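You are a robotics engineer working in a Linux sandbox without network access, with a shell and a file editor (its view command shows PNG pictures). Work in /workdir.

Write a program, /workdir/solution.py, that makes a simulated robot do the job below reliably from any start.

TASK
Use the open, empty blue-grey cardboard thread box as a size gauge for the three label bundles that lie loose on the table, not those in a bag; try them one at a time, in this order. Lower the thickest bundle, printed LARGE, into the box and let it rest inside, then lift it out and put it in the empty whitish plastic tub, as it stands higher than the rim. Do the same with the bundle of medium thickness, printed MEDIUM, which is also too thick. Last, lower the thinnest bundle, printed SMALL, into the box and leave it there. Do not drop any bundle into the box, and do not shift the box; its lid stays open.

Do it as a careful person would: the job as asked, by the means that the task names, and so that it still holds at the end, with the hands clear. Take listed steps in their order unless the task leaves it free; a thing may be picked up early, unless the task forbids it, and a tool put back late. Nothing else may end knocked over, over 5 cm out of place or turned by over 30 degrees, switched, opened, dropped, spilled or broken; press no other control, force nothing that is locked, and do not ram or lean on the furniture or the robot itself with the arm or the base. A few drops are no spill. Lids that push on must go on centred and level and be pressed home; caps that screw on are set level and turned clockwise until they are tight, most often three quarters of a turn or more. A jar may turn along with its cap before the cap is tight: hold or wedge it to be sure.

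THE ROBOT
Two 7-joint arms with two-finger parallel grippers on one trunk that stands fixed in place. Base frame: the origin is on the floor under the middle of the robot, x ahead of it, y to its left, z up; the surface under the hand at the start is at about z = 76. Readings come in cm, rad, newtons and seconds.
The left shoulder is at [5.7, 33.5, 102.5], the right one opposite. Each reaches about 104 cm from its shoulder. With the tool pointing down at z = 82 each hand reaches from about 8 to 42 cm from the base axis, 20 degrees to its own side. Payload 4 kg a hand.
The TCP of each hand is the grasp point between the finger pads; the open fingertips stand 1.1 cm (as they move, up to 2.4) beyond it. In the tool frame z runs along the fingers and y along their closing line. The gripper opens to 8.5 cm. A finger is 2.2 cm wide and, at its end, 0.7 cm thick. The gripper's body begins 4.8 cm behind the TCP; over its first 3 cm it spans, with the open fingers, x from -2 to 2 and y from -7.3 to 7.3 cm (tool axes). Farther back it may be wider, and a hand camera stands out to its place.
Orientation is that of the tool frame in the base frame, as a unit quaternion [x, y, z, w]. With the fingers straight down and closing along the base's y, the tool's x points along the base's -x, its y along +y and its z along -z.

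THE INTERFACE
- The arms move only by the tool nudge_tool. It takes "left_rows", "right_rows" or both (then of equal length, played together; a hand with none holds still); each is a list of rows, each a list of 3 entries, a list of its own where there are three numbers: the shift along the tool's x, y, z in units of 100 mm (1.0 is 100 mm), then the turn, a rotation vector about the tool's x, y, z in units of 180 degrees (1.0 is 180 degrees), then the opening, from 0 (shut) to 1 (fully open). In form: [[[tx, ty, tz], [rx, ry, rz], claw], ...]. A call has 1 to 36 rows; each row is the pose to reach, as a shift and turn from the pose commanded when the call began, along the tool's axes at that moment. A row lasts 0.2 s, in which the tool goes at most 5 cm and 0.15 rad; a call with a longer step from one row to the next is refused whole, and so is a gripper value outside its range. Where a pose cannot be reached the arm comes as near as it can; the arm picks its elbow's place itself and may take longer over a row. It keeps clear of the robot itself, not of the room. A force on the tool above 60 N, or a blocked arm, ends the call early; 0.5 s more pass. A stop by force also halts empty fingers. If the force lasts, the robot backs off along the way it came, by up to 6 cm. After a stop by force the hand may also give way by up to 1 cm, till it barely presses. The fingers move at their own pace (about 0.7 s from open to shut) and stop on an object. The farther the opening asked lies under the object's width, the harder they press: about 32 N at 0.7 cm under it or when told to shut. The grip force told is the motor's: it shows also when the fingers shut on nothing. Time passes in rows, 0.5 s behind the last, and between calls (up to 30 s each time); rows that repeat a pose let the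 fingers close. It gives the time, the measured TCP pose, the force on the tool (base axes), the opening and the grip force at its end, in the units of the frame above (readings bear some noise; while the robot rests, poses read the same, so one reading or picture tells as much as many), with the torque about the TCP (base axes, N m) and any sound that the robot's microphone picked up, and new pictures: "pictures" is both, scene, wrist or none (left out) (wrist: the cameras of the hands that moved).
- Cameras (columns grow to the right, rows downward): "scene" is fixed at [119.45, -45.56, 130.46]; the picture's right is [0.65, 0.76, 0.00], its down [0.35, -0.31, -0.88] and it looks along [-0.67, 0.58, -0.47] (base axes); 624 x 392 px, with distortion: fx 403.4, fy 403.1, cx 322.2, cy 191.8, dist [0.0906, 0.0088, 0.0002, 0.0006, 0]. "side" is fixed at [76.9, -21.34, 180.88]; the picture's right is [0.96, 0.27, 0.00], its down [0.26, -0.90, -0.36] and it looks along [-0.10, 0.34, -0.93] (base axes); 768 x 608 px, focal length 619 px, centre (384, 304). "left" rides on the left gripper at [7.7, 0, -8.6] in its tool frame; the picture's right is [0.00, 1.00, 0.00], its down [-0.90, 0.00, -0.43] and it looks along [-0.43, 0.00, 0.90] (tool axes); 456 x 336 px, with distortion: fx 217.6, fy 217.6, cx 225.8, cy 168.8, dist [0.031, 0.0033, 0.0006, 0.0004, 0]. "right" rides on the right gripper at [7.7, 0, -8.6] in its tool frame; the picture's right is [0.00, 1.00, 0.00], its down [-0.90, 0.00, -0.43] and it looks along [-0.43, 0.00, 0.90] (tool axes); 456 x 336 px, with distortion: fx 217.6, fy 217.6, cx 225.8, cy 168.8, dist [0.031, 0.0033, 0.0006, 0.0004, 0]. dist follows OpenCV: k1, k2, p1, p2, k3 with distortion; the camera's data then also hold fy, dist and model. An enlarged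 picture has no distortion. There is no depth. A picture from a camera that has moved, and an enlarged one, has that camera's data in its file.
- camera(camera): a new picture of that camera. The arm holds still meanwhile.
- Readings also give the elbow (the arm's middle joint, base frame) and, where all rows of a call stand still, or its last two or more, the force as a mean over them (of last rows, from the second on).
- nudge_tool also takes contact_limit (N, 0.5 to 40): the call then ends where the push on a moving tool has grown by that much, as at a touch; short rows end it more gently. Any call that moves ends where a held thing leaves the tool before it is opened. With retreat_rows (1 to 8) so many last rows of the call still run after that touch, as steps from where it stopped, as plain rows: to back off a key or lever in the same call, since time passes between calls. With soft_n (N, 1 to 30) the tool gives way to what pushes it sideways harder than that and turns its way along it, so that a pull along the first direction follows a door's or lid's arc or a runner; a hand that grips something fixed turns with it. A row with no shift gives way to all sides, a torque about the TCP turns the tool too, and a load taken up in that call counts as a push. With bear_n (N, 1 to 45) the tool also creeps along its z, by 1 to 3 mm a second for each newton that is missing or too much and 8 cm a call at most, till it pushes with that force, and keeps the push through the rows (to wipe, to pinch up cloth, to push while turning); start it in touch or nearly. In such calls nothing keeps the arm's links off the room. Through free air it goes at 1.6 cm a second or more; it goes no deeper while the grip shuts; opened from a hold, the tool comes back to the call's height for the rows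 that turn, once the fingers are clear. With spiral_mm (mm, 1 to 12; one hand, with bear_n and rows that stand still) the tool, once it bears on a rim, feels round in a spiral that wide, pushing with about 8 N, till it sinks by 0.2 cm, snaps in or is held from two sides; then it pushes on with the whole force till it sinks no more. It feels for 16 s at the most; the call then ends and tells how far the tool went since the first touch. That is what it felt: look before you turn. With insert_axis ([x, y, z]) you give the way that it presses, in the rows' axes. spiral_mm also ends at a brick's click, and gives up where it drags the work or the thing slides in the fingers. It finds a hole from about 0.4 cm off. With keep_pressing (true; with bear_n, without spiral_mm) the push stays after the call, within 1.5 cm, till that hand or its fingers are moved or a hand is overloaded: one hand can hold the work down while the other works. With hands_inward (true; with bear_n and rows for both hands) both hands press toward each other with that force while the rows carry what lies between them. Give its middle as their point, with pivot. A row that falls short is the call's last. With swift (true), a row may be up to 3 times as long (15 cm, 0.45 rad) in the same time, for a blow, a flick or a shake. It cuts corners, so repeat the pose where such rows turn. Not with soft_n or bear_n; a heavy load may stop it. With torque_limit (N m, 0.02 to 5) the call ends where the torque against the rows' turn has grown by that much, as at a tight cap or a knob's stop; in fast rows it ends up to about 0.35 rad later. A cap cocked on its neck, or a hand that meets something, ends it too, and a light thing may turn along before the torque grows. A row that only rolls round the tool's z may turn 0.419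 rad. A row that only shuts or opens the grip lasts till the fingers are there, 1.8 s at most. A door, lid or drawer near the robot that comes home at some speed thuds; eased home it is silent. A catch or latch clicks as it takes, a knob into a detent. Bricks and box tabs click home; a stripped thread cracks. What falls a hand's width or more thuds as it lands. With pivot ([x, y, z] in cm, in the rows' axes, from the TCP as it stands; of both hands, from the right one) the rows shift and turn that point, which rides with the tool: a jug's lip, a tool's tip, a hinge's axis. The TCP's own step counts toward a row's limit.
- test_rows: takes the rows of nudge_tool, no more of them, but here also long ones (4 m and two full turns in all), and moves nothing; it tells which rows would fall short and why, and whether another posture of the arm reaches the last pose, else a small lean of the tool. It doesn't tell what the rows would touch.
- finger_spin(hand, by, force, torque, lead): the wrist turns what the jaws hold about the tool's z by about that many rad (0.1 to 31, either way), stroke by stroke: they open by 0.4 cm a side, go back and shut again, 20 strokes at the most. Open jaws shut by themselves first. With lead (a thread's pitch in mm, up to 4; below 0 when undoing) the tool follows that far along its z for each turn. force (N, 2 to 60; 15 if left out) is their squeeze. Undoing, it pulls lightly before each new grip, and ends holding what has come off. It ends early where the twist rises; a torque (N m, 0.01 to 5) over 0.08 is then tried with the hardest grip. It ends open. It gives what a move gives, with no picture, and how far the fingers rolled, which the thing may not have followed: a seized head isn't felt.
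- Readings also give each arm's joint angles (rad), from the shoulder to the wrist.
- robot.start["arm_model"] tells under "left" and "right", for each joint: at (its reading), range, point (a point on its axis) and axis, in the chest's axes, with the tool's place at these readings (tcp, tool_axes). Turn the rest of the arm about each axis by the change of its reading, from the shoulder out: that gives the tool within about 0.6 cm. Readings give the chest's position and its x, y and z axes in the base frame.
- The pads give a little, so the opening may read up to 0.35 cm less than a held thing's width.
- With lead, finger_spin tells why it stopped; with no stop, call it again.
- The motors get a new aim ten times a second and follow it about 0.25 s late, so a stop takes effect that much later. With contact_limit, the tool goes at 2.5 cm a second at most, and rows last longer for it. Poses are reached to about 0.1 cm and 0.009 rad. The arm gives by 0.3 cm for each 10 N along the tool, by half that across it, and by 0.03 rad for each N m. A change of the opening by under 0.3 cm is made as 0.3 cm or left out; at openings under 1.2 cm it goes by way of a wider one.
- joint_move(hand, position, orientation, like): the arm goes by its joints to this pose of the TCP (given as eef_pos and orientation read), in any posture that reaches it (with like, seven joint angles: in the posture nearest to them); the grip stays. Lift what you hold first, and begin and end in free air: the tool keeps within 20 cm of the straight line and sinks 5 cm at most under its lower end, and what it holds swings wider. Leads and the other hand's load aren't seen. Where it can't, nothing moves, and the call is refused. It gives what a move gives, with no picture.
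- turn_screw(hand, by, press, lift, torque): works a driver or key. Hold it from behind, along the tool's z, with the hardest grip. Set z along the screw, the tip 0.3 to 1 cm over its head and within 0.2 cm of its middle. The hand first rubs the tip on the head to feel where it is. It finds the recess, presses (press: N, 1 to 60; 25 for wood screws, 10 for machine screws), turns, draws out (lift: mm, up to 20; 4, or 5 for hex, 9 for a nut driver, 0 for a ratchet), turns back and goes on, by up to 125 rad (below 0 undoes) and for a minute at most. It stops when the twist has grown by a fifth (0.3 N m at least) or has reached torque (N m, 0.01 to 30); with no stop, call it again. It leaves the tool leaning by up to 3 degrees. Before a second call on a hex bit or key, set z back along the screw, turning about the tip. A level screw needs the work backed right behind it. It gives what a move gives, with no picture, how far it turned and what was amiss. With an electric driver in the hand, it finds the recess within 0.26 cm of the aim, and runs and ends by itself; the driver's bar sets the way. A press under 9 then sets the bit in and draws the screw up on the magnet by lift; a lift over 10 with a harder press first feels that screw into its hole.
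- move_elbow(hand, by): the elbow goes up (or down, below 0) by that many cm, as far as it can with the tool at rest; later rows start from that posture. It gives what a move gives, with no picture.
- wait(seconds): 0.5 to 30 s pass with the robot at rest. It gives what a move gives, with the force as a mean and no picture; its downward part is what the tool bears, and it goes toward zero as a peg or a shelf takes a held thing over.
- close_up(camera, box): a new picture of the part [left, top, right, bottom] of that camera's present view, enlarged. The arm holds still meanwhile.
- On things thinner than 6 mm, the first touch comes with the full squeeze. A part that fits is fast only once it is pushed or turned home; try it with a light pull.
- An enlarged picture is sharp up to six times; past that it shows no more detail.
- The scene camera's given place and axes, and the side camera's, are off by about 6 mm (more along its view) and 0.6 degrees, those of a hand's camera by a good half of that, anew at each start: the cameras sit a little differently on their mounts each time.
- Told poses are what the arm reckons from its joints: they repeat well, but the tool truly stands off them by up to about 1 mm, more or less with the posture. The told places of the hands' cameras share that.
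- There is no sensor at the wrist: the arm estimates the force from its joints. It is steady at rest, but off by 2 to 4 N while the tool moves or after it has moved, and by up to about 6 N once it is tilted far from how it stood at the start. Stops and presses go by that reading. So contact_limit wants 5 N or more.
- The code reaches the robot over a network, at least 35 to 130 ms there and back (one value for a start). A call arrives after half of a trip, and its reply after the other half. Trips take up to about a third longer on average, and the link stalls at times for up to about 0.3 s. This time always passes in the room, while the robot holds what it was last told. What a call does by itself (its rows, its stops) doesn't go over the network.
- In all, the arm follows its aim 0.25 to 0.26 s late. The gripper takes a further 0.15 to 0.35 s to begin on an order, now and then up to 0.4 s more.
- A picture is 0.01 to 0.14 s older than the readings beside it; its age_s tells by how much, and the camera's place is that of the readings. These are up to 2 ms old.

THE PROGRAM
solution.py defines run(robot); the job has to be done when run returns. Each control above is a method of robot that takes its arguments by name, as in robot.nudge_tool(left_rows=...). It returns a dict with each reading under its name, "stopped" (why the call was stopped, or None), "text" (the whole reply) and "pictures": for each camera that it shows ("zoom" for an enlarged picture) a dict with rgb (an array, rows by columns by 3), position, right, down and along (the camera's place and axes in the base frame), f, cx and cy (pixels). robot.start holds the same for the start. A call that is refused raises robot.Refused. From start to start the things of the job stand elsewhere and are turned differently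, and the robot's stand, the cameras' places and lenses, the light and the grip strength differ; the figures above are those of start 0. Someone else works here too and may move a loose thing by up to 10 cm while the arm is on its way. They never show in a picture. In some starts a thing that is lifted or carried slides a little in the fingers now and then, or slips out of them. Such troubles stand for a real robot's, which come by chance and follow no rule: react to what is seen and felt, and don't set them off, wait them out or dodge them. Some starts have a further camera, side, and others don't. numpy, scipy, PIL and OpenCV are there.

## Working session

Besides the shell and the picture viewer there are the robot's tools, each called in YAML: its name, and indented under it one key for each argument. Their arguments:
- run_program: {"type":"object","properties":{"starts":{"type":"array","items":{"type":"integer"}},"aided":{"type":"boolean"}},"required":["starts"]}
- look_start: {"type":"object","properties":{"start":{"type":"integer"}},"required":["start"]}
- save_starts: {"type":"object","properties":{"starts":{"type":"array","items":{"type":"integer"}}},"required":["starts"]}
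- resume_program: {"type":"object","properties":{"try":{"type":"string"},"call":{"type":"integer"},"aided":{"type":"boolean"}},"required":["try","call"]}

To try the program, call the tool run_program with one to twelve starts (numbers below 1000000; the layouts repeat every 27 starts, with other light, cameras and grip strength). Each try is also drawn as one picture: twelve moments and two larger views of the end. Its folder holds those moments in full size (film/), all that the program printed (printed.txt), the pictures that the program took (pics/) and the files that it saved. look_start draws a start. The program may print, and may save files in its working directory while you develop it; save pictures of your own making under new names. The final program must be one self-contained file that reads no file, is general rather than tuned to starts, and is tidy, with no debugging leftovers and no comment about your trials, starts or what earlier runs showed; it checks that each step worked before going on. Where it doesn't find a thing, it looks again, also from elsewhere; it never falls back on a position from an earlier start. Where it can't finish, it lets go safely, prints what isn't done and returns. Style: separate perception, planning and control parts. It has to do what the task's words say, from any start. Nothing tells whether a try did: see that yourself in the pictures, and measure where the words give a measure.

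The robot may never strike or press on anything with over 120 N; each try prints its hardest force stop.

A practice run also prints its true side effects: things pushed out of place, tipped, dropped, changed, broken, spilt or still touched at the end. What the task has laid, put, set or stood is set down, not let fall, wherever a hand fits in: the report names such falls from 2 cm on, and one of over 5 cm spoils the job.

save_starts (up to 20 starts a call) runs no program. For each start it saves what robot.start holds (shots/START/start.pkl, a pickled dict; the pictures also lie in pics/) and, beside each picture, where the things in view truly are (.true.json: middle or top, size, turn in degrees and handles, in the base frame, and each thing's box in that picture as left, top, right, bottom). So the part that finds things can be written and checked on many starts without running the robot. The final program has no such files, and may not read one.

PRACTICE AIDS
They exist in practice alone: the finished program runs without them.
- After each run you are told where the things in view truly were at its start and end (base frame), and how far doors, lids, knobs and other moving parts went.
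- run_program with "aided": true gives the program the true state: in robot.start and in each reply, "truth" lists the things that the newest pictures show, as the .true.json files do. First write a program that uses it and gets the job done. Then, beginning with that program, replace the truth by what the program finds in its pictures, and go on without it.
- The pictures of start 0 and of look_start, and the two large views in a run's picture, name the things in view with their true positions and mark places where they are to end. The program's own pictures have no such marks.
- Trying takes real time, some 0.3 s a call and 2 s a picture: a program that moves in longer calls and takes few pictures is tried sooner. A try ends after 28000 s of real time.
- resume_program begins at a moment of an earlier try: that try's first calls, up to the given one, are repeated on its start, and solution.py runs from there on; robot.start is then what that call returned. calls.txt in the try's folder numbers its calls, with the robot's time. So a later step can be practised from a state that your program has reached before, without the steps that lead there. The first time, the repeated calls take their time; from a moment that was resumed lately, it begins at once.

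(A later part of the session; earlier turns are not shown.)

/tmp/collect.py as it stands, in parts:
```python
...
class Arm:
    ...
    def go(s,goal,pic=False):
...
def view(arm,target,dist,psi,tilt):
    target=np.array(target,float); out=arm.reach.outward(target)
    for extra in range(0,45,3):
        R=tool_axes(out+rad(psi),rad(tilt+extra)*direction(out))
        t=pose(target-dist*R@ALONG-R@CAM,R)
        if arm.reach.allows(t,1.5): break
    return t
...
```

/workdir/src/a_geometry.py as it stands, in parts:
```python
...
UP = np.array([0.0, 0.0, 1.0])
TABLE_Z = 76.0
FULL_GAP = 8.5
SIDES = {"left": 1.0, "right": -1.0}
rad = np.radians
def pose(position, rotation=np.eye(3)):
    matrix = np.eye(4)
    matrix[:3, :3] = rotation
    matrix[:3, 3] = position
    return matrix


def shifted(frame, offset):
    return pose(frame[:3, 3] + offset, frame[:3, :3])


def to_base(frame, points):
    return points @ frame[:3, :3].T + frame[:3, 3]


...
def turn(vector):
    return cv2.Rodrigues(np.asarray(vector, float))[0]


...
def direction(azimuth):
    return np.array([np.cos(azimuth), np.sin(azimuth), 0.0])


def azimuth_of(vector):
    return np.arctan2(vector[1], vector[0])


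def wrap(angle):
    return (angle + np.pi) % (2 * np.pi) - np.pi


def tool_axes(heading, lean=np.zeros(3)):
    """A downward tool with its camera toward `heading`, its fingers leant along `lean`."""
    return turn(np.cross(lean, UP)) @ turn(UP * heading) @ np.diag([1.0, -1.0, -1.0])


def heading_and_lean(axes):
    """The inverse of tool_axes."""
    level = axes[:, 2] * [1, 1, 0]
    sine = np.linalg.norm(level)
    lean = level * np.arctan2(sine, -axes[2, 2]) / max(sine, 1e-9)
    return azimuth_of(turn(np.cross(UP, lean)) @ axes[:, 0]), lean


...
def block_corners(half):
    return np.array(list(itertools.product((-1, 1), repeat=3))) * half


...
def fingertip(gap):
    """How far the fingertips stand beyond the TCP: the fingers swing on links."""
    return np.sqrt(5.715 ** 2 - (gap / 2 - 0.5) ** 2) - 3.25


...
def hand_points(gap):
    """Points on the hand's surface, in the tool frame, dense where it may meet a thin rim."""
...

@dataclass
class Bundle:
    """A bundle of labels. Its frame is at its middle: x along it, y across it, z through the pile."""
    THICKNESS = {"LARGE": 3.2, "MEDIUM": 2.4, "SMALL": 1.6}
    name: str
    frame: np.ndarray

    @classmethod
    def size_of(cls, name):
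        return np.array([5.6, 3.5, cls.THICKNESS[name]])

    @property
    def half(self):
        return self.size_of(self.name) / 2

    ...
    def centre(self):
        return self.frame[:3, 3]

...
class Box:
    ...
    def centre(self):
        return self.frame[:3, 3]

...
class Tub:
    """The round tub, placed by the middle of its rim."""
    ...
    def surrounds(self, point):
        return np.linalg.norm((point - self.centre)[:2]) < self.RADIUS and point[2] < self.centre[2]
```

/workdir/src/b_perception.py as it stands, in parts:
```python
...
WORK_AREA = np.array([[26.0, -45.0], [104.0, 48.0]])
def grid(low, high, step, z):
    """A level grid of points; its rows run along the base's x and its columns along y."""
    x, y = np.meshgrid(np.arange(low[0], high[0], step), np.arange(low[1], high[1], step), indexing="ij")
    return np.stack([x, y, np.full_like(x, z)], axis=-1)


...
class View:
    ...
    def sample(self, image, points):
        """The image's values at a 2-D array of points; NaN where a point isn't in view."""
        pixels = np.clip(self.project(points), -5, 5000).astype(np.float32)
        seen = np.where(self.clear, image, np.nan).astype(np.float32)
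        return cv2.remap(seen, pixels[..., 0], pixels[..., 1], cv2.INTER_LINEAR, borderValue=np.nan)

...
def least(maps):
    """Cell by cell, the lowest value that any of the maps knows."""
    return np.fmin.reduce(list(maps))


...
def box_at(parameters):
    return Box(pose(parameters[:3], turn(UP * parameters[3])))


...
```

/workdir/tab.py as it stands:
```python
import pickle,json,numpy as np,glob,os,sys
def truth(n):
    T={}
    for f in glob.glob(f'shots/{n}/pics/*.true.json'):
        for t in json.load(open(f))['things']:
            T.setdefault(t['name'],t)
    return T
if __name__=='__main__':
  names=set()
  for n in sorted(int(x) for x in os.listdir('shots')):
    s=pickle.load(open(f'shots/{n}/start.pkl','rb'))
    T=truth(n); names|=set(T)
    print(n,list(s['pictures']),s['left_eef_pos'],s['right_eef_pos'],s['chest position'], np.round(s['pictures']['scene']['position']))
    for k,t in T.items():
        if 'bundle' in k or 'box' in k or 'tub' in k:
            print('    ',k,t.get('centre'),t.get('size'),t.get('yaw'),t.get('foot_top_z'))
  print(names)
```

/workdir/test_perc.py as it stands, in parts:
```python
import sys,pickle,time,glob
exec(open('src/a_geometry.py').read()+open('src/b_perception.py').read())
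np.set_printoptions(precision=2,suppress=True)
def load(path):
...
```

View /workdir/v/a.png

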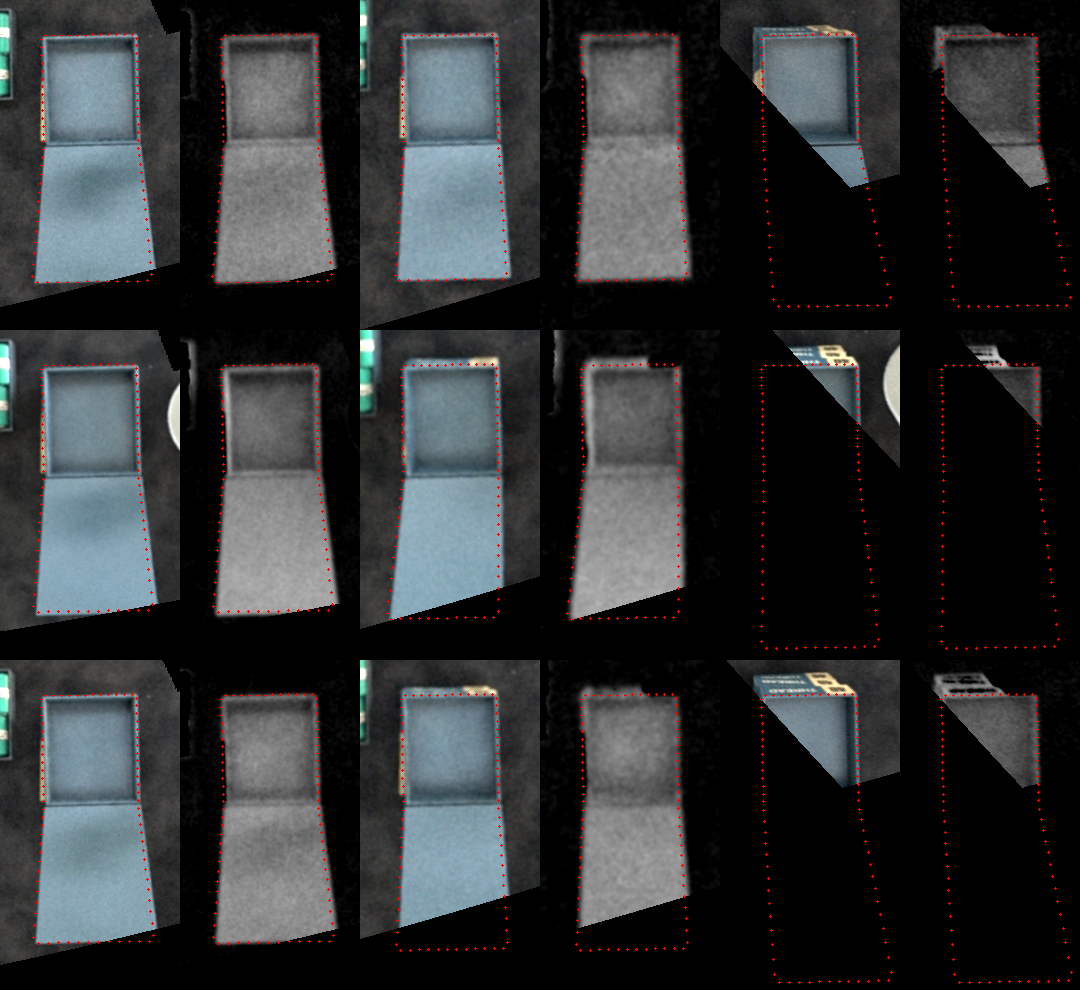

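```bash
cd /workdir
cat >> src/b_perception.py <<'E'


def clutter_heights(views):
    """For each square cm of the work area, how high things may stand there: what no view sees through."""
    table = grid(*WORK_AREA, 1.0, TABLE_Z)
    covers = [ndimage.grey_closing(np.clip(view.rgb.max(axis=2) - 1.5, 0, 1), 7) for view in views]
    heights = np.zeros(table.shape[:2])
    for height in np.arange(0.5, 13):
        cover = least(view.sample(image, table + height * UP) for view, image in zip(views, covers))
        heights[ndimage.binary_opening(~(cover < 0.3), np.ones((2, 2)))] = height + 0.5
    return table, heights
E
cat > src/c_planning.py <<'E'


# ======================================================================================
# Planning: which hand takes a bundle how, where it lets go, and by which way it goes
# ======================================================================================

APPROACH_PLAY = 2.0     # how much wider than a bundle the fingers stand when they go round it
RELEASE_PLAY = 0.9      # and when they let it go
TUB_MARGIN = 0.35       # least room between the hand and the tub


@dataclass
class Reach:
    """What one arm can reach, judged by where its wrist has to be and how it has to bend and roll."""
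    side: float
    shoulder: np.ndarray
    upper_arm: float
    forearm: float
    wrist_to_tcp: float

    @classmethod
    def from_start(cls, start, hand):
        model = start["arm_model"][hand]
        chest = pose(start["chest position"], np.array(start["chest axes"]).T)
        shoulder, elbow, wrist = np.array(model["point"])[1::2]
        lengths = np.linalg.norm([elbow - shoulder, wrist - elbow, wrist - model["tcp"]], axis=1)
        return cls(SIDES[hand], to_base(chest, shoulder), *lengths)

    def outward(self, point):
        """The azimuth from the shoulder to a point."""
        return azimuth_of(point - self.shoulder)

    def roll(self, tool):
        """The camera's heading from the outward direction, counted the way the last joint winds."""
        seam = self.side * rad(20)
        return wrap(heading_and_lean(tool[:3, :3])[0] - self.outward(tool[:3, 3]) + seam) - seam

    def stretch_and_bend(self, tool):
        """How much farther the arm could stretch, and the wrist's bend with the elbow up."""
        to_wrist = tool[:3, 3] - self.wrist_to_tcp * tool[:3, 2] - self.shoulder
        distance = np.linalg.norm(to_wrist)
        cosine = (distance ** 2 + self.forearm ** 2 - self.upper_arm ** 2) / (2 * distance * self.forearm)
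        slope = np.arcsin(to_wrist[2] / distance) - np.arccos(np.clip(cosine, -1, 1))
        forearm = np.cos(slope) * direction(azimuth_of(to_wrist)) + np.sin(slope) * UP
        return self.upper_arm + self.forearm - distance, np.arccos(np.clip(forearm @ tool[:3, 2], -1, 1))

    def strain(self, tool):
        """0 for an easy pose, more near a limit, infinite beyond."""
        stretch, bend = self.stretch_and_bend(tool)
        roll = abs(self.roll(tool))
        if stretch < 0.9 or not 0.25 < bend < 1.85 or roll > rad(140):
            return np.inf
        return 0.15 * max(3 - stretch, 0) + 2 * max(0.5 - bend, 0) + 2 * max(bend - 1.65, 0) + 0.1 * roll ** 2

    def between(self, start, end, shares):
        """Poses on the straight way between two, rolling the way that the last joint can go."""
        rolls = self.roll(start), self.roll(end)
        leans = [heading_and_lean(tool[:3, :3])[1] for tool in (start, end)]
        poses = []
        for share in shares:
            position = start[:3, 3] + share * (end[:3, 3] - start[:3, 3])
            heading = rolls[0] + share * (rolls[1] - rolls[0]) + self.outward(position)
            poses.append(pose(position, tool_axes(heading, leans[0] + share * (leans[1] - leans[0]))))
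        return poses

    def viewpoint(self, target, distance, roll=0.0, lean=rad(25), aside=np.zeros(3)):
        """A reachable pose whose camera looks at a target, then shifted by `aside`."""
        outward = self.outward(target)
        for extra in rad(np.arange(0, 45, 2)):
            axes = tool_axes(outward + roll, (lean + extra) * direction(outward))
            tool = pose(target + aside - axes @ (CAMERA_PLACE + distance * CAMERA_AXIS), axes)
            if self.stretch_and_bend(tool)[0] > 2:
                break
        return tool


@dataclass
class Scene:
    """What is known of the table."""
    box: Box
    tub: Tub
    bundles: dict
    clutter: np.ndarray = None

    def set_clutter(self, table, heights):
        """Keep the distance to whatever stands on the table besides the things of the job."""
        known = np.linalg.norm((table - self.tub.centre)[..., :2], axis=-1) < Tub.RADIUS + 3
        known |= self.box.distance(table + UP * (self.box.centre[2] + 1 - TABLE_Z)) < 4.5
        for bundle in self.bundles.values():
            known |= bundle.distance(table) < 1.8
        free = np.where(known, 0, heights)[..., None] <= np.arange(0.5, 25)
        self.clutter = ndimage.distance_transform_edt(free) - 0.5

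    def clutter_distance(self, points):
        cells = np.round(points - [*WORK_AREA[0], TABLE_Z + 0.5]).astype(int)
        cells = np.clip(cells, 0, np.array(self.clutter.shape) - 1)
        return self.clutter[cells[..., 0], cells[..., 1], cells[..., 2]]

    def distance(self, points, without=None):
        """Distance from points to the table, the box, the tub and the bundles but one."""
        things = [self.box, self.tub] + [bundle for name, bundle in self.bundles.items() if name != without]
        return np.min([points[..., 2] - TABLE_Z] + [thing.distance(points) for thing in things], axis=0)


@dataclass
class Grasp:
    """A way of holding a bundle: its pose in the tool frame, and its width between the fingers."""
    hold: np.ndarray
    width: float
    cost: float

    def tool_for(self, frame):
        return frame @ np.linalg.inv(self.hold)


@dataclass
class Carry:
    """One pick and one place by one hand; `withdraw` is the direction in which the hand leaves."""
    hand: str
    grasp: Grasp
    pick: np.ndarray
    place: np.ndarray
    withdraw: np.ndarray
    cost: float


def grasps_of(bundle):
    """Grasps from above, leant about the closing line, at the middle or at an end, deep or shallow."""
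    upright = np.abs(bundle.frame[2, :3]).argmax()
    height = 2 * bundle.half[upright]
    for closing in set(range(3)) - {upright}:
        width, room = 2 * bundle.half[closing], bundle.half[3 - upright - closing] - 1.2
        for sign, lean in itertools.product((1, -1), rad(np.arange(-45, 46, 7.5))):
            across = sign * bundle.frame[:3, closing]
            ahead = np.cross(UP, across)
            axes = tool_axes(azimuth_of(ahead), lean * ahead)
            deepest = height - 0.4 - 1.1 * abs(np.sin(lean))
            bites = {min(2.3, deepest), min(1.4, deepest)}
            for bite, offset in itertools.product(bites, {0, max(room, 0), -max(room, 0)}):
                tip = bundle.centre + (offset + bite / 2 * np.tan(lean)) * ahead + (height / 2 - bite) * UP
                tool = pose(tip - fingertip(width) * axes[:, 2], axes)
                cost = (1.5 * lean ** 2 + 0.15 * abs(offset) + 0.4 * max(1.8 - bite, 0) + 3 * max(1.0 - bite, 0)
                        + 0.6 * (width > 4))
                yield Grasp(np.linalg.inv(tool) @ bundle.frame, width, cost)


def hand_cost(scene, reach, tool, gaps, name):
    """The cost of standing at a pose and going straight up from it; infinite where that can't be done."""
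    cost = max(reach.strain(tool), reach.strain(shifted(tool, 3.5 * UP)))
    if cost == np.inf:
        return cost
    points = to_base(tool, np.vstack([hand_points(round(gap, 1)) for gap in gaps]))
    room = scene.distance(points, without=name)
    beyond_fingers = np.linalg.norm(points - tool[:3, 3], axis=1) > 4.5
    if room.min() < 0.25 or room[beyond_fingers].min() < 0.7:
        return np.inf
    clutter = scene.clutter_distance(points[::3])
    return (cost + 0.5 * max(2.5 - room[beyond_fingers].min(), 0)
            + 0.5 * max(2.5 - clutter.min(), 0) + 10 * np.mean(clutter < 0.5))


def pick_cost(scene, reach, bundle, grasp):
    gaps = (grasp.width, grasp.width + approach_play(scene, bundle))
    return grasp.cost + hand_cost(scene, reach, grasp.tool_for(bundle.frame), gaps, bundle.name)


def approach_play(scene, bundle):
    """The fingers open less where there is little room beside the bundle."""
    others = [np.linalg.norm(other.centre - bundle.centre) for other in scene.bundles.values() if other.name != bundle.name]
    cramped = scene.box.distance(bundle.centre) < 6 or min(others, default=np.inf) < 7.5
    return 0.6 * APPROACH_PLAY if cramped else APPROACH_PLAY


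def flat_frames(name, spot, yaws, print_down=False):
    """A bundle lying flat on a spot, at each of some yaws."""
    axes = np.diag([1.0, -1.0, -1.0]) if print_down else np.eye(3)
    return [pose(spot + UP * Bundle.THICKNESS[name] / 2, turn(UP * yaw) @ axes) for yaw in yaws]


def cheapest(options, limit=np.inf):
    """The best of (lower bound, function giving the full Carry) pairs, working out as few as need be."""
    best = None
    for bound, complete in sorted(options, key=lambda option: option[0]):
        if bound >= limit:
            break
        carry = complete()
        if carry.cost < limit:
            best, limit = carry, carry.cost
    return best


def plan_to_frames(scene, reaches, bundle, frames, limit=np.inf):
    """The best carry that sets a bundle down in one of the given poses, or None."""
    def complete(hand, grasp, pick, place, picking):
        gaps = (grasp.width, grasp.width + RELEASE_PLAY)
        return Carry(hand, grasp, pick, place, UP, picking() + hand_cost(scene, reaches[hand], place, gaps, bundle.name))

    options = []
    for (hand, reach), grasp in itertools.product(reaches.items(), grasps_of(bundle)):
        pick = grasp.tool_for(bundle.frame)
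        bound = grasp.cost + reach.strain(pick)
        if bound >= limit:
            continue
        picking = functools.cache(functools.partial(pick_cost, scene, reach, bundle, grasp))
        for frame in frames:
            place = grasp.tool_for(frame)
            if place[2, 2] < -0.6:
                options.append((bound + reach.strain(place), functools.partial(complete, hand, grasp, pick, place, picking)))
    return cheapest(options, limit)


def plan_to_box(scene, reaches, bundle, limit=np.inf):
    """Into the middle of the box, lying flat and roughly along it, so that the fingers have room."""
    yaws = azimuth_of(scene.box.frame[:3, 0]) + rad(np.add.outer([0, 180], [-15, 0, 15]).ravel())
    spot = np.append(scene.box.centre[:2], scene.box.floor)
    frames = flat_frames(bundle.name, spot, yaws)
    if not bundle.lies_flat:
        frames += flat_frames(bundle.name, spot, yaws, print_down=True)
    return plan_to_frames(scene, reaches, bundle, frames, limit)


def poses_in_tub(reach, tub, width):
    """For several leans, the deepest reachable poses at which the hand fits into the tub's mouth."""
    points = np.vstack([hand_points(round(gap, 1)) for gap in (width, width + RELEASE_PLAY)])
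    outward = reach.outward(tub.centre)
    poses = []
    for lean, ahead in itertools.product(rad(np.arange(-10, 46, 5)), np.arange(-2, 1.6, 0.5)):
        axes = tool_axes(outward, lean * direction(outward))
        mouth = pose(tub.centre + ahead * direction(outward), axes)
        placed, deepest = to_base(mouth, points), None
        for depth in np.arange(1, 7, 0.25):
            if tub.distance(placed + depth * axes[:, 2]).min() < TUB_MARGIN:
                break
            deepest = shifted(mouth, depth * axes[:, 2])
        if deepest is not None and max(reach.strain(shifted(deepest, -back * axes[:, 2])) for back in (0, 12)) < np.inf:
            poses.append(deepest)
    return np.reshape(poses, (-1, 4, 4))


def release_in_tub(tub, poses, grasp, half, support):
    """Among the hand's poses, the one that lays a bundle down most gently: (cost, pose)."""
    frames = poses @ grasp.hold
    corners = np.einsum("nij,kj->nki", frames[:, :3, :3], block_corners(half)) + frames[:, None, :3, 3]
    fingers = poses[:, :3, 2]
    too_deep = np.maximum(support - corners[..., 2].min(axis=1), 0) / -fingers[:, 2]
    way = corners - (too_deep[:, None] + np.arange(0, 10, 0.5)[:, None, None])[..., None] * fingers[:, None]
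    level = np.abs(frames[:, 2, 2])
    fall = frames[:, 2, 3] - too_deep * fingers[:, 2] - half[2] - support
    off_middle = np.linalg.norm((frames[:, :3, 3] - too_deep[:, None] * fingers - tub.centre)[:, :2], axis=1)
    cost = 0.5 * fall + 1.2 * np.maximum(fall - 1.8, 0) + 0.1 * off_middle ** 2
    cost[(tub.distance(way).min(axis=(0, 2)) < 0.6) | (level < np.cos(rad(41)))] = np.inf
    best = cost.argmin()
    return cost[best], shifted(poses[best], -too_deep[best] * fingers[best])


def plan_to_tub(scene, reaches, bundle, limit=np.inf):
    """As far down into the tub as the hand fits, onto its floor or onto what lies there."""
    inside = [other for other in scene.bundles.values() if other.name != bundle.name and scene.tub.surrounds(other.centre)]
    support = max([scene.tub.floor] + [other.top for other in inside])

    def complete(hand, grasp, placing, place):
        cost = pick_cost(scene, reaches[hand], bundle, grasp) + placing + reaches[hand].strain(place)
        return Carry(hand, grasp, grasp.tool_for(bundle.frame), place, -place[:3, 2], cost)

    options = []
    for hand, reach in reaches.items():
        poses = scene.tub_poses(hand, reach)
        for grasp in grasps_of(bundle):
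            bound = grasp.cost + reach.strain(grasp.tool_for(bundle.frame))
            if bound < limit and len(poses) and grasp.width < 4:
                placing, place = release_in_tub(scene.tub, poses, grasp, bundle.half, support)
                options.append((bound + placing, functools.partial(complete, hand, grasp, placing, place)))
    return cheapest(options, limit)


def free_spot(scene, reaches, bundle):
    """A spot of bare table that both hands reach with ease, with room all round it."""
    table = grid(*WORK_AREA, 2.0, TABLE_Z)
    ring = table + 3 * UP
    things = [scene.box, scene.tub] + [other for other in scene.bundles.values() if other.name != bundle.name]
    room = np.min([scene.clutter_distance(table)] + [thing.distance(ring) for thing in things], axis=0)
    room[np.linalg.norm((table - scene.tub.centre)[..., :2], axis=-1) < Tub.RADIUS] = 0
    awkward = np.max([np.abs(np.linalg.norm((table - reach.shoulder)[..., :2], axis=-1) - 60) for reach in reaches.values()], axis=0)
    score = np.minimum(room, 13) - 0.6 * np.maximum(awkward - 7, 0) - 0.08 * np.linalg.norm(table - bundle.centre, axis=-1)
    return table[np.unravel_index(score.argmax(), score.shape)]


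def plan_step(scene, reaches, bundle, plan_to_goal, detour_cost):
    """The next carry toward a goal and whether it gets there.

    Where no single grasp serves well, the bundle is first laid on the table, turned so that one does.
    """
    direct = plan_to_goal(scene, reaches, bundle)
    best, limit = direct, direct.cost if direct else np.inf
    if limit < detour_cost + 0.5:
        return direct, True
    spot = free_spot(scene, reaches, bundle)
    for yaw in rad(np.arange(0, 180, 30)):
        frames = flat_frames(bundle.name, spot, (yaw, yaw + np.pi))
        onward = plan_to_goal(scene, reaches, Bundle(bundle.name, frames[0]), limit - detour_cost)
        if onward is None:
            continue
        if not bundle.lies_flat:
            frames += flat_frames(bundle.name, spot, (yaw, yaw + np.pi), print_down=True)
        first = plan_to_frames(scene, reaches, bundle, frames, limit - detour_cost - onward.cost)
        if first:
            best, limit = first, first.cost + detour_cost + onward.cost
    return best, best is direct
E
python3 - <<'E'
s=open('src/c_planning.py').read()
s=s.replace("        poses = scene.tub_poses(hand, reach)\n","        poses = poses_in_tub(reach, tuple(scene.tub.centre))\n")
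s=s.replace("def poses_in_tub(reach, tub, width):","@functools.lru_cache(maxsize=8)\ndef poses_in_tub(reach, centre):")
s=s.replace("    points = np.vstack([hand_points(round(gap, 1)) for gap in (width, width + RELEASE_PLAY)])\n","    tub = Tub(np.array(centre))\n    points = np.vstack([hand_points(gap) for gap in (Bundle.WIDTH, Bundle.WIDTH + RELEASE_PLAY)])\n")
s=s.replace("@dataclass\nclass Reach","@dataclass(eq=False)\nclass Reach").replace("grasp.width < 4:","grasp.width <= Bundle.WIDTH:").replace("0.6 * (width > 4)","0.6 * (width > Bundle.WIDTH)")
open('src/c_planning.py','w').write(s)
s=open('src/a_geometry.py').read()
s=s.replace('    THICKNESS = {','    LENGTH, WIDTH = 5.6, 3.5\n    THICKNESS = {').replace("np.array([5.6, 3.5, cls","np.array([cls.LENGTH, cls.WIDTH, cls")
s=s.replace('SIDES = {','CAMERA_PLACE = np.array([7.7, 0.0, -8.6])       # in the tool frame\nCAMERA_AXIS = np.array([-0.43, 0.0, 0.903])\nSIDES = {')
open('src/a_geometry.py','w').write(s)
E
cat > test_plan.py <<'E'
import sys,pickle,time
exec(open('src/a_geometry.py').read()+open('src/b_perception.py').read()+open('src/c_planning.py').read())
from tab import truth
def scene_of(n):
    T=truth(n); s=pickle.load(open(f'shots/{n}/start.pkl','rb'))
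    B={}
    for k,t in T.items():
        if k.startswith('bundle'):
            nm=k.split()[3]; B[nm]=Bundle(nm,pose(t['centre'],turn(UP*rad(t['yaw']+90))))
    sc=Scene(box_at(np.append(np.array(T['top thread box']['centre'])+1.2*UP,rad(1))),Tub(np.array(T['spare tub']['centre'])+5.9*UP),B)
    tb=grid(*WORK_AREA,1.0,TABLE_Z); r=np.array(T['tied label rolls']['centre'])
    H=np.where(np.linalg.norm((tb-r)[...,:2],axis=-1)<6,12,0)+np.where(np.linalg.norm((tb-r-[18,-1,0])[...,:2],axis=-1)<12.5,6,0)
    sc.set_clutter(tb,H)
    return sc,{h:Reach.from_start(s,h) for h in SIDES}
def desc(c,sc,b,tub):
    z=c.grasp.hold; f=c.place@z
    lean=np.degrees(np.arcsin(c.pick[2,0]))
    s='%s%+.0f%s'%(c.hand[0],lean,'L' if c.grasp.width>4 else '')
    if tub: 
        sup=max([sc.tub.floor]+[o.top for o in sc.bundles.values() if o is not b and sc.tub.surrounds(o.centre)])
        s+=' t%.0f p%.0f fall%.1f low%.1f'%(np.degrees(np.arcsin(c.place[2,0])),np.degrees(np.arccos(min(1,abs(f[2,2])))),f[2,3]-b.half[2]-sup,to_base(f,block_corners(b.half))[:,2].min()-sup)
    return s
if __name__=='__main__':
  for n in map(int,sys.argv[1:]):
    sc,R=scene_of(n); t0=time.time(); out=''
    for nm in Bundle.THICKNESS:
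        out+=' | '+nm[0]+':'
        for goal in (plan_to_box,plan_to_tub)[:1 if nm=='SMALL' else 2]:
            for k in range(3):
                b=sc.bundles[nm]
                c,done=plan_step(sc,R,b,goal,1.2 if k==0 else 3)
                if c is None: out+=' NONE'; break
                out+=' '+desc(c,sc,b,done and goal is plan_to_tub)+(';' if done else '>')
                f=c.place@c.grasp.hold
                if done and goal is plan_to_tub: f=pose([f[0,3],f[1,3],sc.tub.floor+b.half[2]])
                sc.bundles[nm]=Bundle(nm,f)
                if done: break
    print(n,out,'%.0fs'%(time.time()-t0),flush=True)
E
export OMP_NUM_THREADS=1 OPENBLAS_NUM_THREADS=1; (python3 test_plan.py $(seq 0 13) > /tmp/p1 2>&1 & python3 test_plan.py $(seq 14 26) > /tmp/p2 2>&1; wait); cat /tmp/p1 /tmp/p2
```

```text
0  | L: r+22; r+15> l-7 t15 p22 fall1.5 low0.5; | M: r+15; r+15> l+7 t10 p2 fall0.2 low0.1; | S: r+15; 2s
1  | L: r+15; r+15> l+7 t30 p22 fall3.3 low2.3; | M: r+15; r+15> l+0 t30 p30 fall1.2 low0.0; | S: r+15; 3s
2  | L: r+8; r+8 t10 p2 fall1.6 low1.5; | M: r+15; r+8 t5 p2 fall0.1 low0.0; | S: r+8; 1s
3  | L: r+15; r+15> l+0 t40 p40 fall4.3 low2.9; | M: r+15; r+15> l+0 t40 p40 fall1.9 low0.3; | S: r+15; 2s
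4  | L: r+7; r+7> l+0 t10 p10 fall1.4 low0.9; | M: r+8; r+7 t25 p18 fall1.4 low0.6; | S: r+7; 2s
5  | L: r+15; r+15 t15 p0 fall2.0 low2.0; | M: r+15; r+15 t15 p0 fall0.1 low0.1; | S: r+15; 1s
6  | L: r+8; r+8> l+0 t30 p30 fall2.9 low1.7; | M: r+8; r+8> l+7 t30 p22 fall1.3 low0.3; | S: r+8; 2s
7  | L: r+15; r+15> l+7 t35 p27 fall3.7 low2.5; | M: r+15; r+15> l+0 t35 p35 fall1.6 low0.2; | S: r+15; 2s
8  | L: r+7; r+8> l+7 t5 p2 fall1.6 low1.4; | M: r+7; r+7 t20 p13 fall0.6 low0.0; | S: r+7; 2s
9  | L: r+8; r+8 t15 p8 fall1.8 low1.5; | M: r+7; r+8 t15 p8 fall0.6 low0.2; | S: r+8; 1s
10  | L: r+15; r+8> l+0 t5 p5 fall1.6 low1.3; | M: r+7; r+8> l+7 t5 p2 fall0.1 low0.0; | S: r+8; 2s
11  | L: r+7; r+8 t35 p28 fall3.7 low2.5; | M: r+7; r+8 t30 p23 fall1.9 low0.9; | S: r+7; 2s
12  | L: NONE NONE | M: r+8; r+7 t0 p8 fall2.3 low2.0; | S: r+8; 6s
13  | L: r+7; r+7 t20 p13 fall2.1 low1.6; | M: r+8; r+15 t20 p5 fall0.5 low0.3; | S: r+7; 1s
14  | L: r+7; r+8> l+0 t5 p5 fall1.6 low1.3; | M: r+7; r+8 t20 p13 fall0.6 low0.0; | S: r+8; 2s
15  | L: r+7; r+8> l+0 t15 p15 fall1.6 low1.0; | M: l+38; r+7> l+15 t15 p0 fall0.0 low0.0; | S: r+8; 2s
16  | L: r+23; r+15> l+0 t10 p10 fall1.4 low0.9; | M: r+15; r+15 t25 p10 fall0.8 low0.3; | S: r+15; 2s
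17  | L: l+0> r+15; r+15 t20 p5 fall2.3 low2.1; | M: r+15; r+15 t20 p5 fall0.5 low0.3; | S: r+15; 2s
18  | L: l+0> r+7; r+7> l+0 t0 p0 fall1.5 low1.5; | M: l+37; l+30 t15 p15 fall0.7 low0.0; | S: r+7; 2s
19  | L: r+8; r+8> l-7 t20 p27 fall1.8 low0.7; | M: r+15; r+8> l+7 t20 p12 fall0.6 low0.0; | S: r+7; 2s
20  | L: r+7; r+7 t20 p13 fall1.9 low1.3; | M: r+15; r+8 t15 p7 fall0.8 low0.5; | S: r+7; 1s
21  | L: r+7; r+8> l-7 t25 p32 fall2.2 low0.9; | M: r+8; r+8> l+7 t25 p18 fall0.8 low0.0; | S: r+7; 2s
22  | L: r+15; r+15> l-7 t25 p32 fall2.2 low0.9; | M: r+15; r+15> l+7 t25 p18 fall0.8 low0.0; | S: r+15; 2s
23  | L: r+15; r+15> l-7 t30 p37 fall3.0 low1.7; | M: r+15; r+15> l+0 t30 p30 fall1.2 low0.0; | S: r+15; 3s
24  | L: r+23L> r+15; r+15> l+0 t10 p10 fall1.4 low0.9; | M: r+15; r+15 t25 p10 fall0.8 low0.3; | S: r+15; 3s
25  | L: r+15; r+15> l+0 t10 p10 fall1.4 low0.9; | M: r+15; r+15> l+7 t10 p2 fall0.2 low0.1; | S: r+15; 2s
Traceback (most recent call last):
  File "/workdir/test_plan.py", line 25, in <module>
    sc,R=scene_of(n); t0=time.time(); out=''
         ~~~~~~~~^^^
  File "/workdir/test_plan.py", line 11, in scene_of
    tb=grid(*WORK_AREA,1.0,TABLE_Z); r=np.array(T['tied label rolls']['centre'])
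                                                ~^^^^^^^^^^^^^^^^^^^^
KeyError: 'tied label rolls'
```

```bash
cd /workdir; ls; wc -l src/*
```

```text
lib0.py
pics
runs
shots
solution.py
src
start0
tab.py
test_perc.py
test_plan.py
v
  224 src/a_geometry.py
  374 src/b_perception.py
  310 src/c_planning.py
  908 total
```

```bash
cd /workdir; cat src/a_geometry.py
```

```text
"""Gauge three label bundles in an open thread box and sort them.

Lengths are in cm and angles in rad. Poses are 4 x 4 matrices in the robot's base frame.
"""
import functools
import itertools
from dataclasses import dataclass, field

import cv2
import numpy as np
from scipy import ndimage
from scipy.optimize import least_squares
from scipy.spatial.transform import Rotation

# ======================================================================================
# Geometry: poses, and the shapes of the hand and of the things
# ======================================================================================

UP = np.array([0.0, 0.0, 1.0])
TABLE_Z = 76.0
FULL_GAP = 8.5
CAMERA_PLACE = np.array([7.7, 0.0, -8.6])       # in the tool frame
CAMERA_AXIS = np.array([-0.43, 0.0, 0.903])
SIDES = {"left": 1.0, "right": -1.0}
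rad = np.radians


def pose(position, rotation=np.eye(3)):
    matrix = np.eye(4)
    matrix[:3, :3] = rotation
    matrix[:3, 3] = position
    return matrix


def shifted(frame, offset):
    return pose(frame[:3, 3] + offset, frame[:3, :3])


def to_base(frame, points):
    return points @ frame[:3, :3].T + frame[:3, 3]


def to_local(frame, points):
    return (points - frame[:3, 3]) @ frame[:3, :3]


def turn(vector):
    return cv2.Rodrigues(np.asarray(vector, float))[0]


def turn_vector(rotation):
    return Rotation.from_matrix(rotation).as_rotvec()


def direction(azimuth):
    return np.array([np.cos(azimuth), np.sin(azimuth), 0.0])


def azimuth_of(vector):
    return np.arctan2(vector[1], vector[0])


def wrap(angle):
    return (angle + np.pi) % (2 * np.pi) - np.pi


def tool_axes(heading, lean=np.zeros(3)):
    """A downward tool with its camera toward `heading`, its fingers leant along `lean`."""
    return turn(np.cross(lean, UP)) @ turn(UP * heading) @ np.diag([1.0, -1.0, -1.0])


def heading_and_lean(axes):
    """The inverse of tool_axes."""
    level = axes[:, 2] * [1, 1, 0]
    sine = np.linalg.norm(level)
    lean = level * np.arctan2(sine, -axes[2, 2]) / max(sine, 1e-9)
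    return azimuth_of(turn(np.cross(UP, lean)) @ axes[:, 0]), lean


def outline(corners, step):
    """Points along a closed polygon, and the unit direction of the edge at each."""
    points, tangents = [], []
    for a, b in zip(corners, np.roll(corners, -1, axis=0)):
        length = np.linalg.norm(b - a)
        count = int(np.ceil(length / step))
        points.append(a + np.outer(np.arange(count) / count, b - a))
        tangents.append(np.tile((b - a) / length, (count, 1)))
    return np.vstack(points), np.vstack(tangents)


def block_corners(half):
    return np.array(list(itertools.product((-1, 1), repeat=3))) * half


def block_distance(points, half):
    """Signed distance from points to a block that is centred on the origin."""
    excess = np.abs(points) - half
    return np.linalg.norm(np.maximum(excess, 0), axis=-1) + np.minimum(excess.max(axis=-1), 0)


def fingertip(gap):
    """How far the fingertips stand beyond the TCP: the fingers swing on links."""
    return np.sqrt(5.715 ** 2 - (gap / 2 - 0.5) ** 2) - 3.25


def hand_parts(gap):
    """The hand as convex prisms: each is a range of the tool's x and a polygon in its y and z."""
    face, tip = gap / 2, fingertip(gap)
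    knuckle = (np.interp(gap, (0, 3.5, 8.5), (5.7, 6.15, 6.4)), np.interp(gap, (0, 3.5, 8.5), (-6.3, -7.3, -8.9)))
    joint = (face + 2.55, tip - 5.0)
    finger = [
        ((-1.1, 1.1), [(face, tip), (face + 0.7, tip), (face + 1.3, tip - 0.7), (face + 1.3, tip - 4), (face, tip - 4)]),
        ((-1.35, 1.35), [(face + 0.2, tip - 4), (face + 1.3, tip - 3.8), (joint[0] + 0.5, joint[1] + 0.45),
                         (knuckle[0] + 0.62, knuckle[1] + 0.15), (knuckle[0] + 0.3, knuckle[1] - 0.6), (3.5, -9.3)]),
        ((-1.9, 1.9), [(face + 0.2, tip - 4.6), (face + 1.3, tip - 4.8), (2.0, -8.5), (0.5, -8.0)]),
    ]
    parts = [(span, np.array(polygon) * [side, 1]) for span, polygon in finger for side in (-1, 1)]
    palm = ((-2.0, 2.0), np.array([(-2, -5), (2, -5), (4.3, -8.6), (3.8, -10.5), (-3.8, -10.5), (-4.3, -8.6)]))
    blocks = [((-3.8, 3.8), 2.8, (-10.4, -20)), ((-2.8, 2.8), 3.8, (-10.4, -20)), ((-5.7, -3.2), 1.7, (-8.4, -12.4)),
              ((6.4, 9.9), 1.4, (-8.5, -12)), ((3.8, 6.4), 0.7, (-10.2, -13)), ((3.8, 7.8), 4.6, (-13.8, -17))]
    return parts + [palm] + [(span, np.array([(-y, z[0]), (y, z[0]), (y, z[1]), (-y, z[1])])) for span, y, z in blocks]


@functools.lru_cache(maxsize=None)
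def hand_points(gap):
    """Points on the hand's surface, in the tool frame, dense where it may meet a thin rim."""
    points = []
    for (low, high), polygon in hand_parts(gap):
        rim = outline(polygon, 0.45 if polygon[:, 1].max() > -8 else 1.0)[0]
        for x in np.linspace(low, high, 2 + int((high - low) / 3)):
            points.append(np.column_stack([np.full(len(rim), x), rim]))
    return np.vstack(points)


@dataclass
class Bundle:
    """A bundle of labels. Its frame is at its middle: x along it, y across it, z through the pile."""
    LENGTH, WIDTH = 5.6, 3.5
    THICKNESS = {"LARGE": 3.2, "MEDIUM": 2.4, "SMALL": 1.6}
    name: str
    frame: np.ndarray

    @classmethod
    def size_of(cls, name):
        return np.array([cls.LENGTH, cls.WIDTH, cls.THICKNESS[name]])

    @property
    def half(self):
        return self.size_of(self.name) / 2

    @property
    def centre(self):
        return self.frame[:3, 3]

    @property
    def half_height(self):
        return np.abs(self.frame[2, :3]) @ self.half

    @property
    def top(self):
        return self.centre[2] + self.half_height

    @property
    def lies_flat(self):
        return abs(self.frame[2, 2]) > 0.9

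    def distance(self, points):
        return block_distance(to_local(self.frame, points), self.half)


@dataclass
class Box:
    """The open box. Its frame is at the middle of the rim, with x toward the hinge of the lid."""
    HALF_LENGTH, HALF_WIDTH, WALL, DEPTH, HEIGHT = 5.5, 4.75, 0.4, 2.0, 2.4
    LID_LENGTH, LID_SLOPE = 11.2, rad(30)
    frame: np.ndarray

    @property
    def centre(self):
        return self.frame[:3, 3]

    @property
    def floor(self):
        return self.centre[2] - self.DEPTH

    @property
    def lid(self):
        slope = turn([0, -self.LID_SLOPE, 0])
        return self.frame @ pose([self.HALF_LENGTH, 0, 0] + slope[:, 0] * self.LID_LENGTH / 2, slope)

    def distance(self, points):
        """Signed distance to the box, to the stack under it and to its lid."""
        local = to_local(self.frame, points)
        outside = block_distance(local + 10 * UP, [self.HALF_LENGTH + 0.3, self.HALF_WIDTH + 0.5, 10])
        hollow = block_distance(local - (10 - self.DEPTH) * UP,
                                [self.HALF_LENGTH - self.WALL, self.HALF_WIDTH - self.WALL, 10])
        lid = block_distance(to_local(self.lid, points), [self.LID_LENGTH / 2, self.HALF_WIDTH + 0.1, 0.2])
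        return np.minimum(np.maximum(outside, -hollow), lid)

    def holds(self, bundle):
        corners = to_local(self.frame, to_base(bundle.frame, block_corners(bundle.half)))
        within = np.abs(corners[:, :2]).max(axis=0) < [self.HALF_LENGTH, self.HALF_WIDTH]
        return within.all() and abs(corners[:, 2].min() + self.DEPTH) < 0.5


@dataclass
class Tub:
    """The round tub, placed by the middle of its rim."""
    RADIUS, LIP, TAPER, HEIGHT, DEPTH = 7.35, 0.52, 0.057, 11.8, 11.4
    centre: np.ndarray

    @property
    def floor(self):
        return self.centre[2] - self.DEPTH

    def distance(self, points):
        """Distance to the tub's wall."""
        local = points - self.centre
        middle = self.RADIUS - self.LIP / 2 + self.TAPER * np.minimum(local[..., 2], 0)
        across = np.hypot(local[..., 0], local[..., 1]) - middle
        return np.hypot(np.maximum(np.abs(across) - self.LIP / 2, 0), np.maximum(local[..., 2], 0))

    def surrounds(self, point):
        return np.linalg.norm((point - self.centre)[:2]) < self.RADIUS and point[2] < self.centre[2]
```

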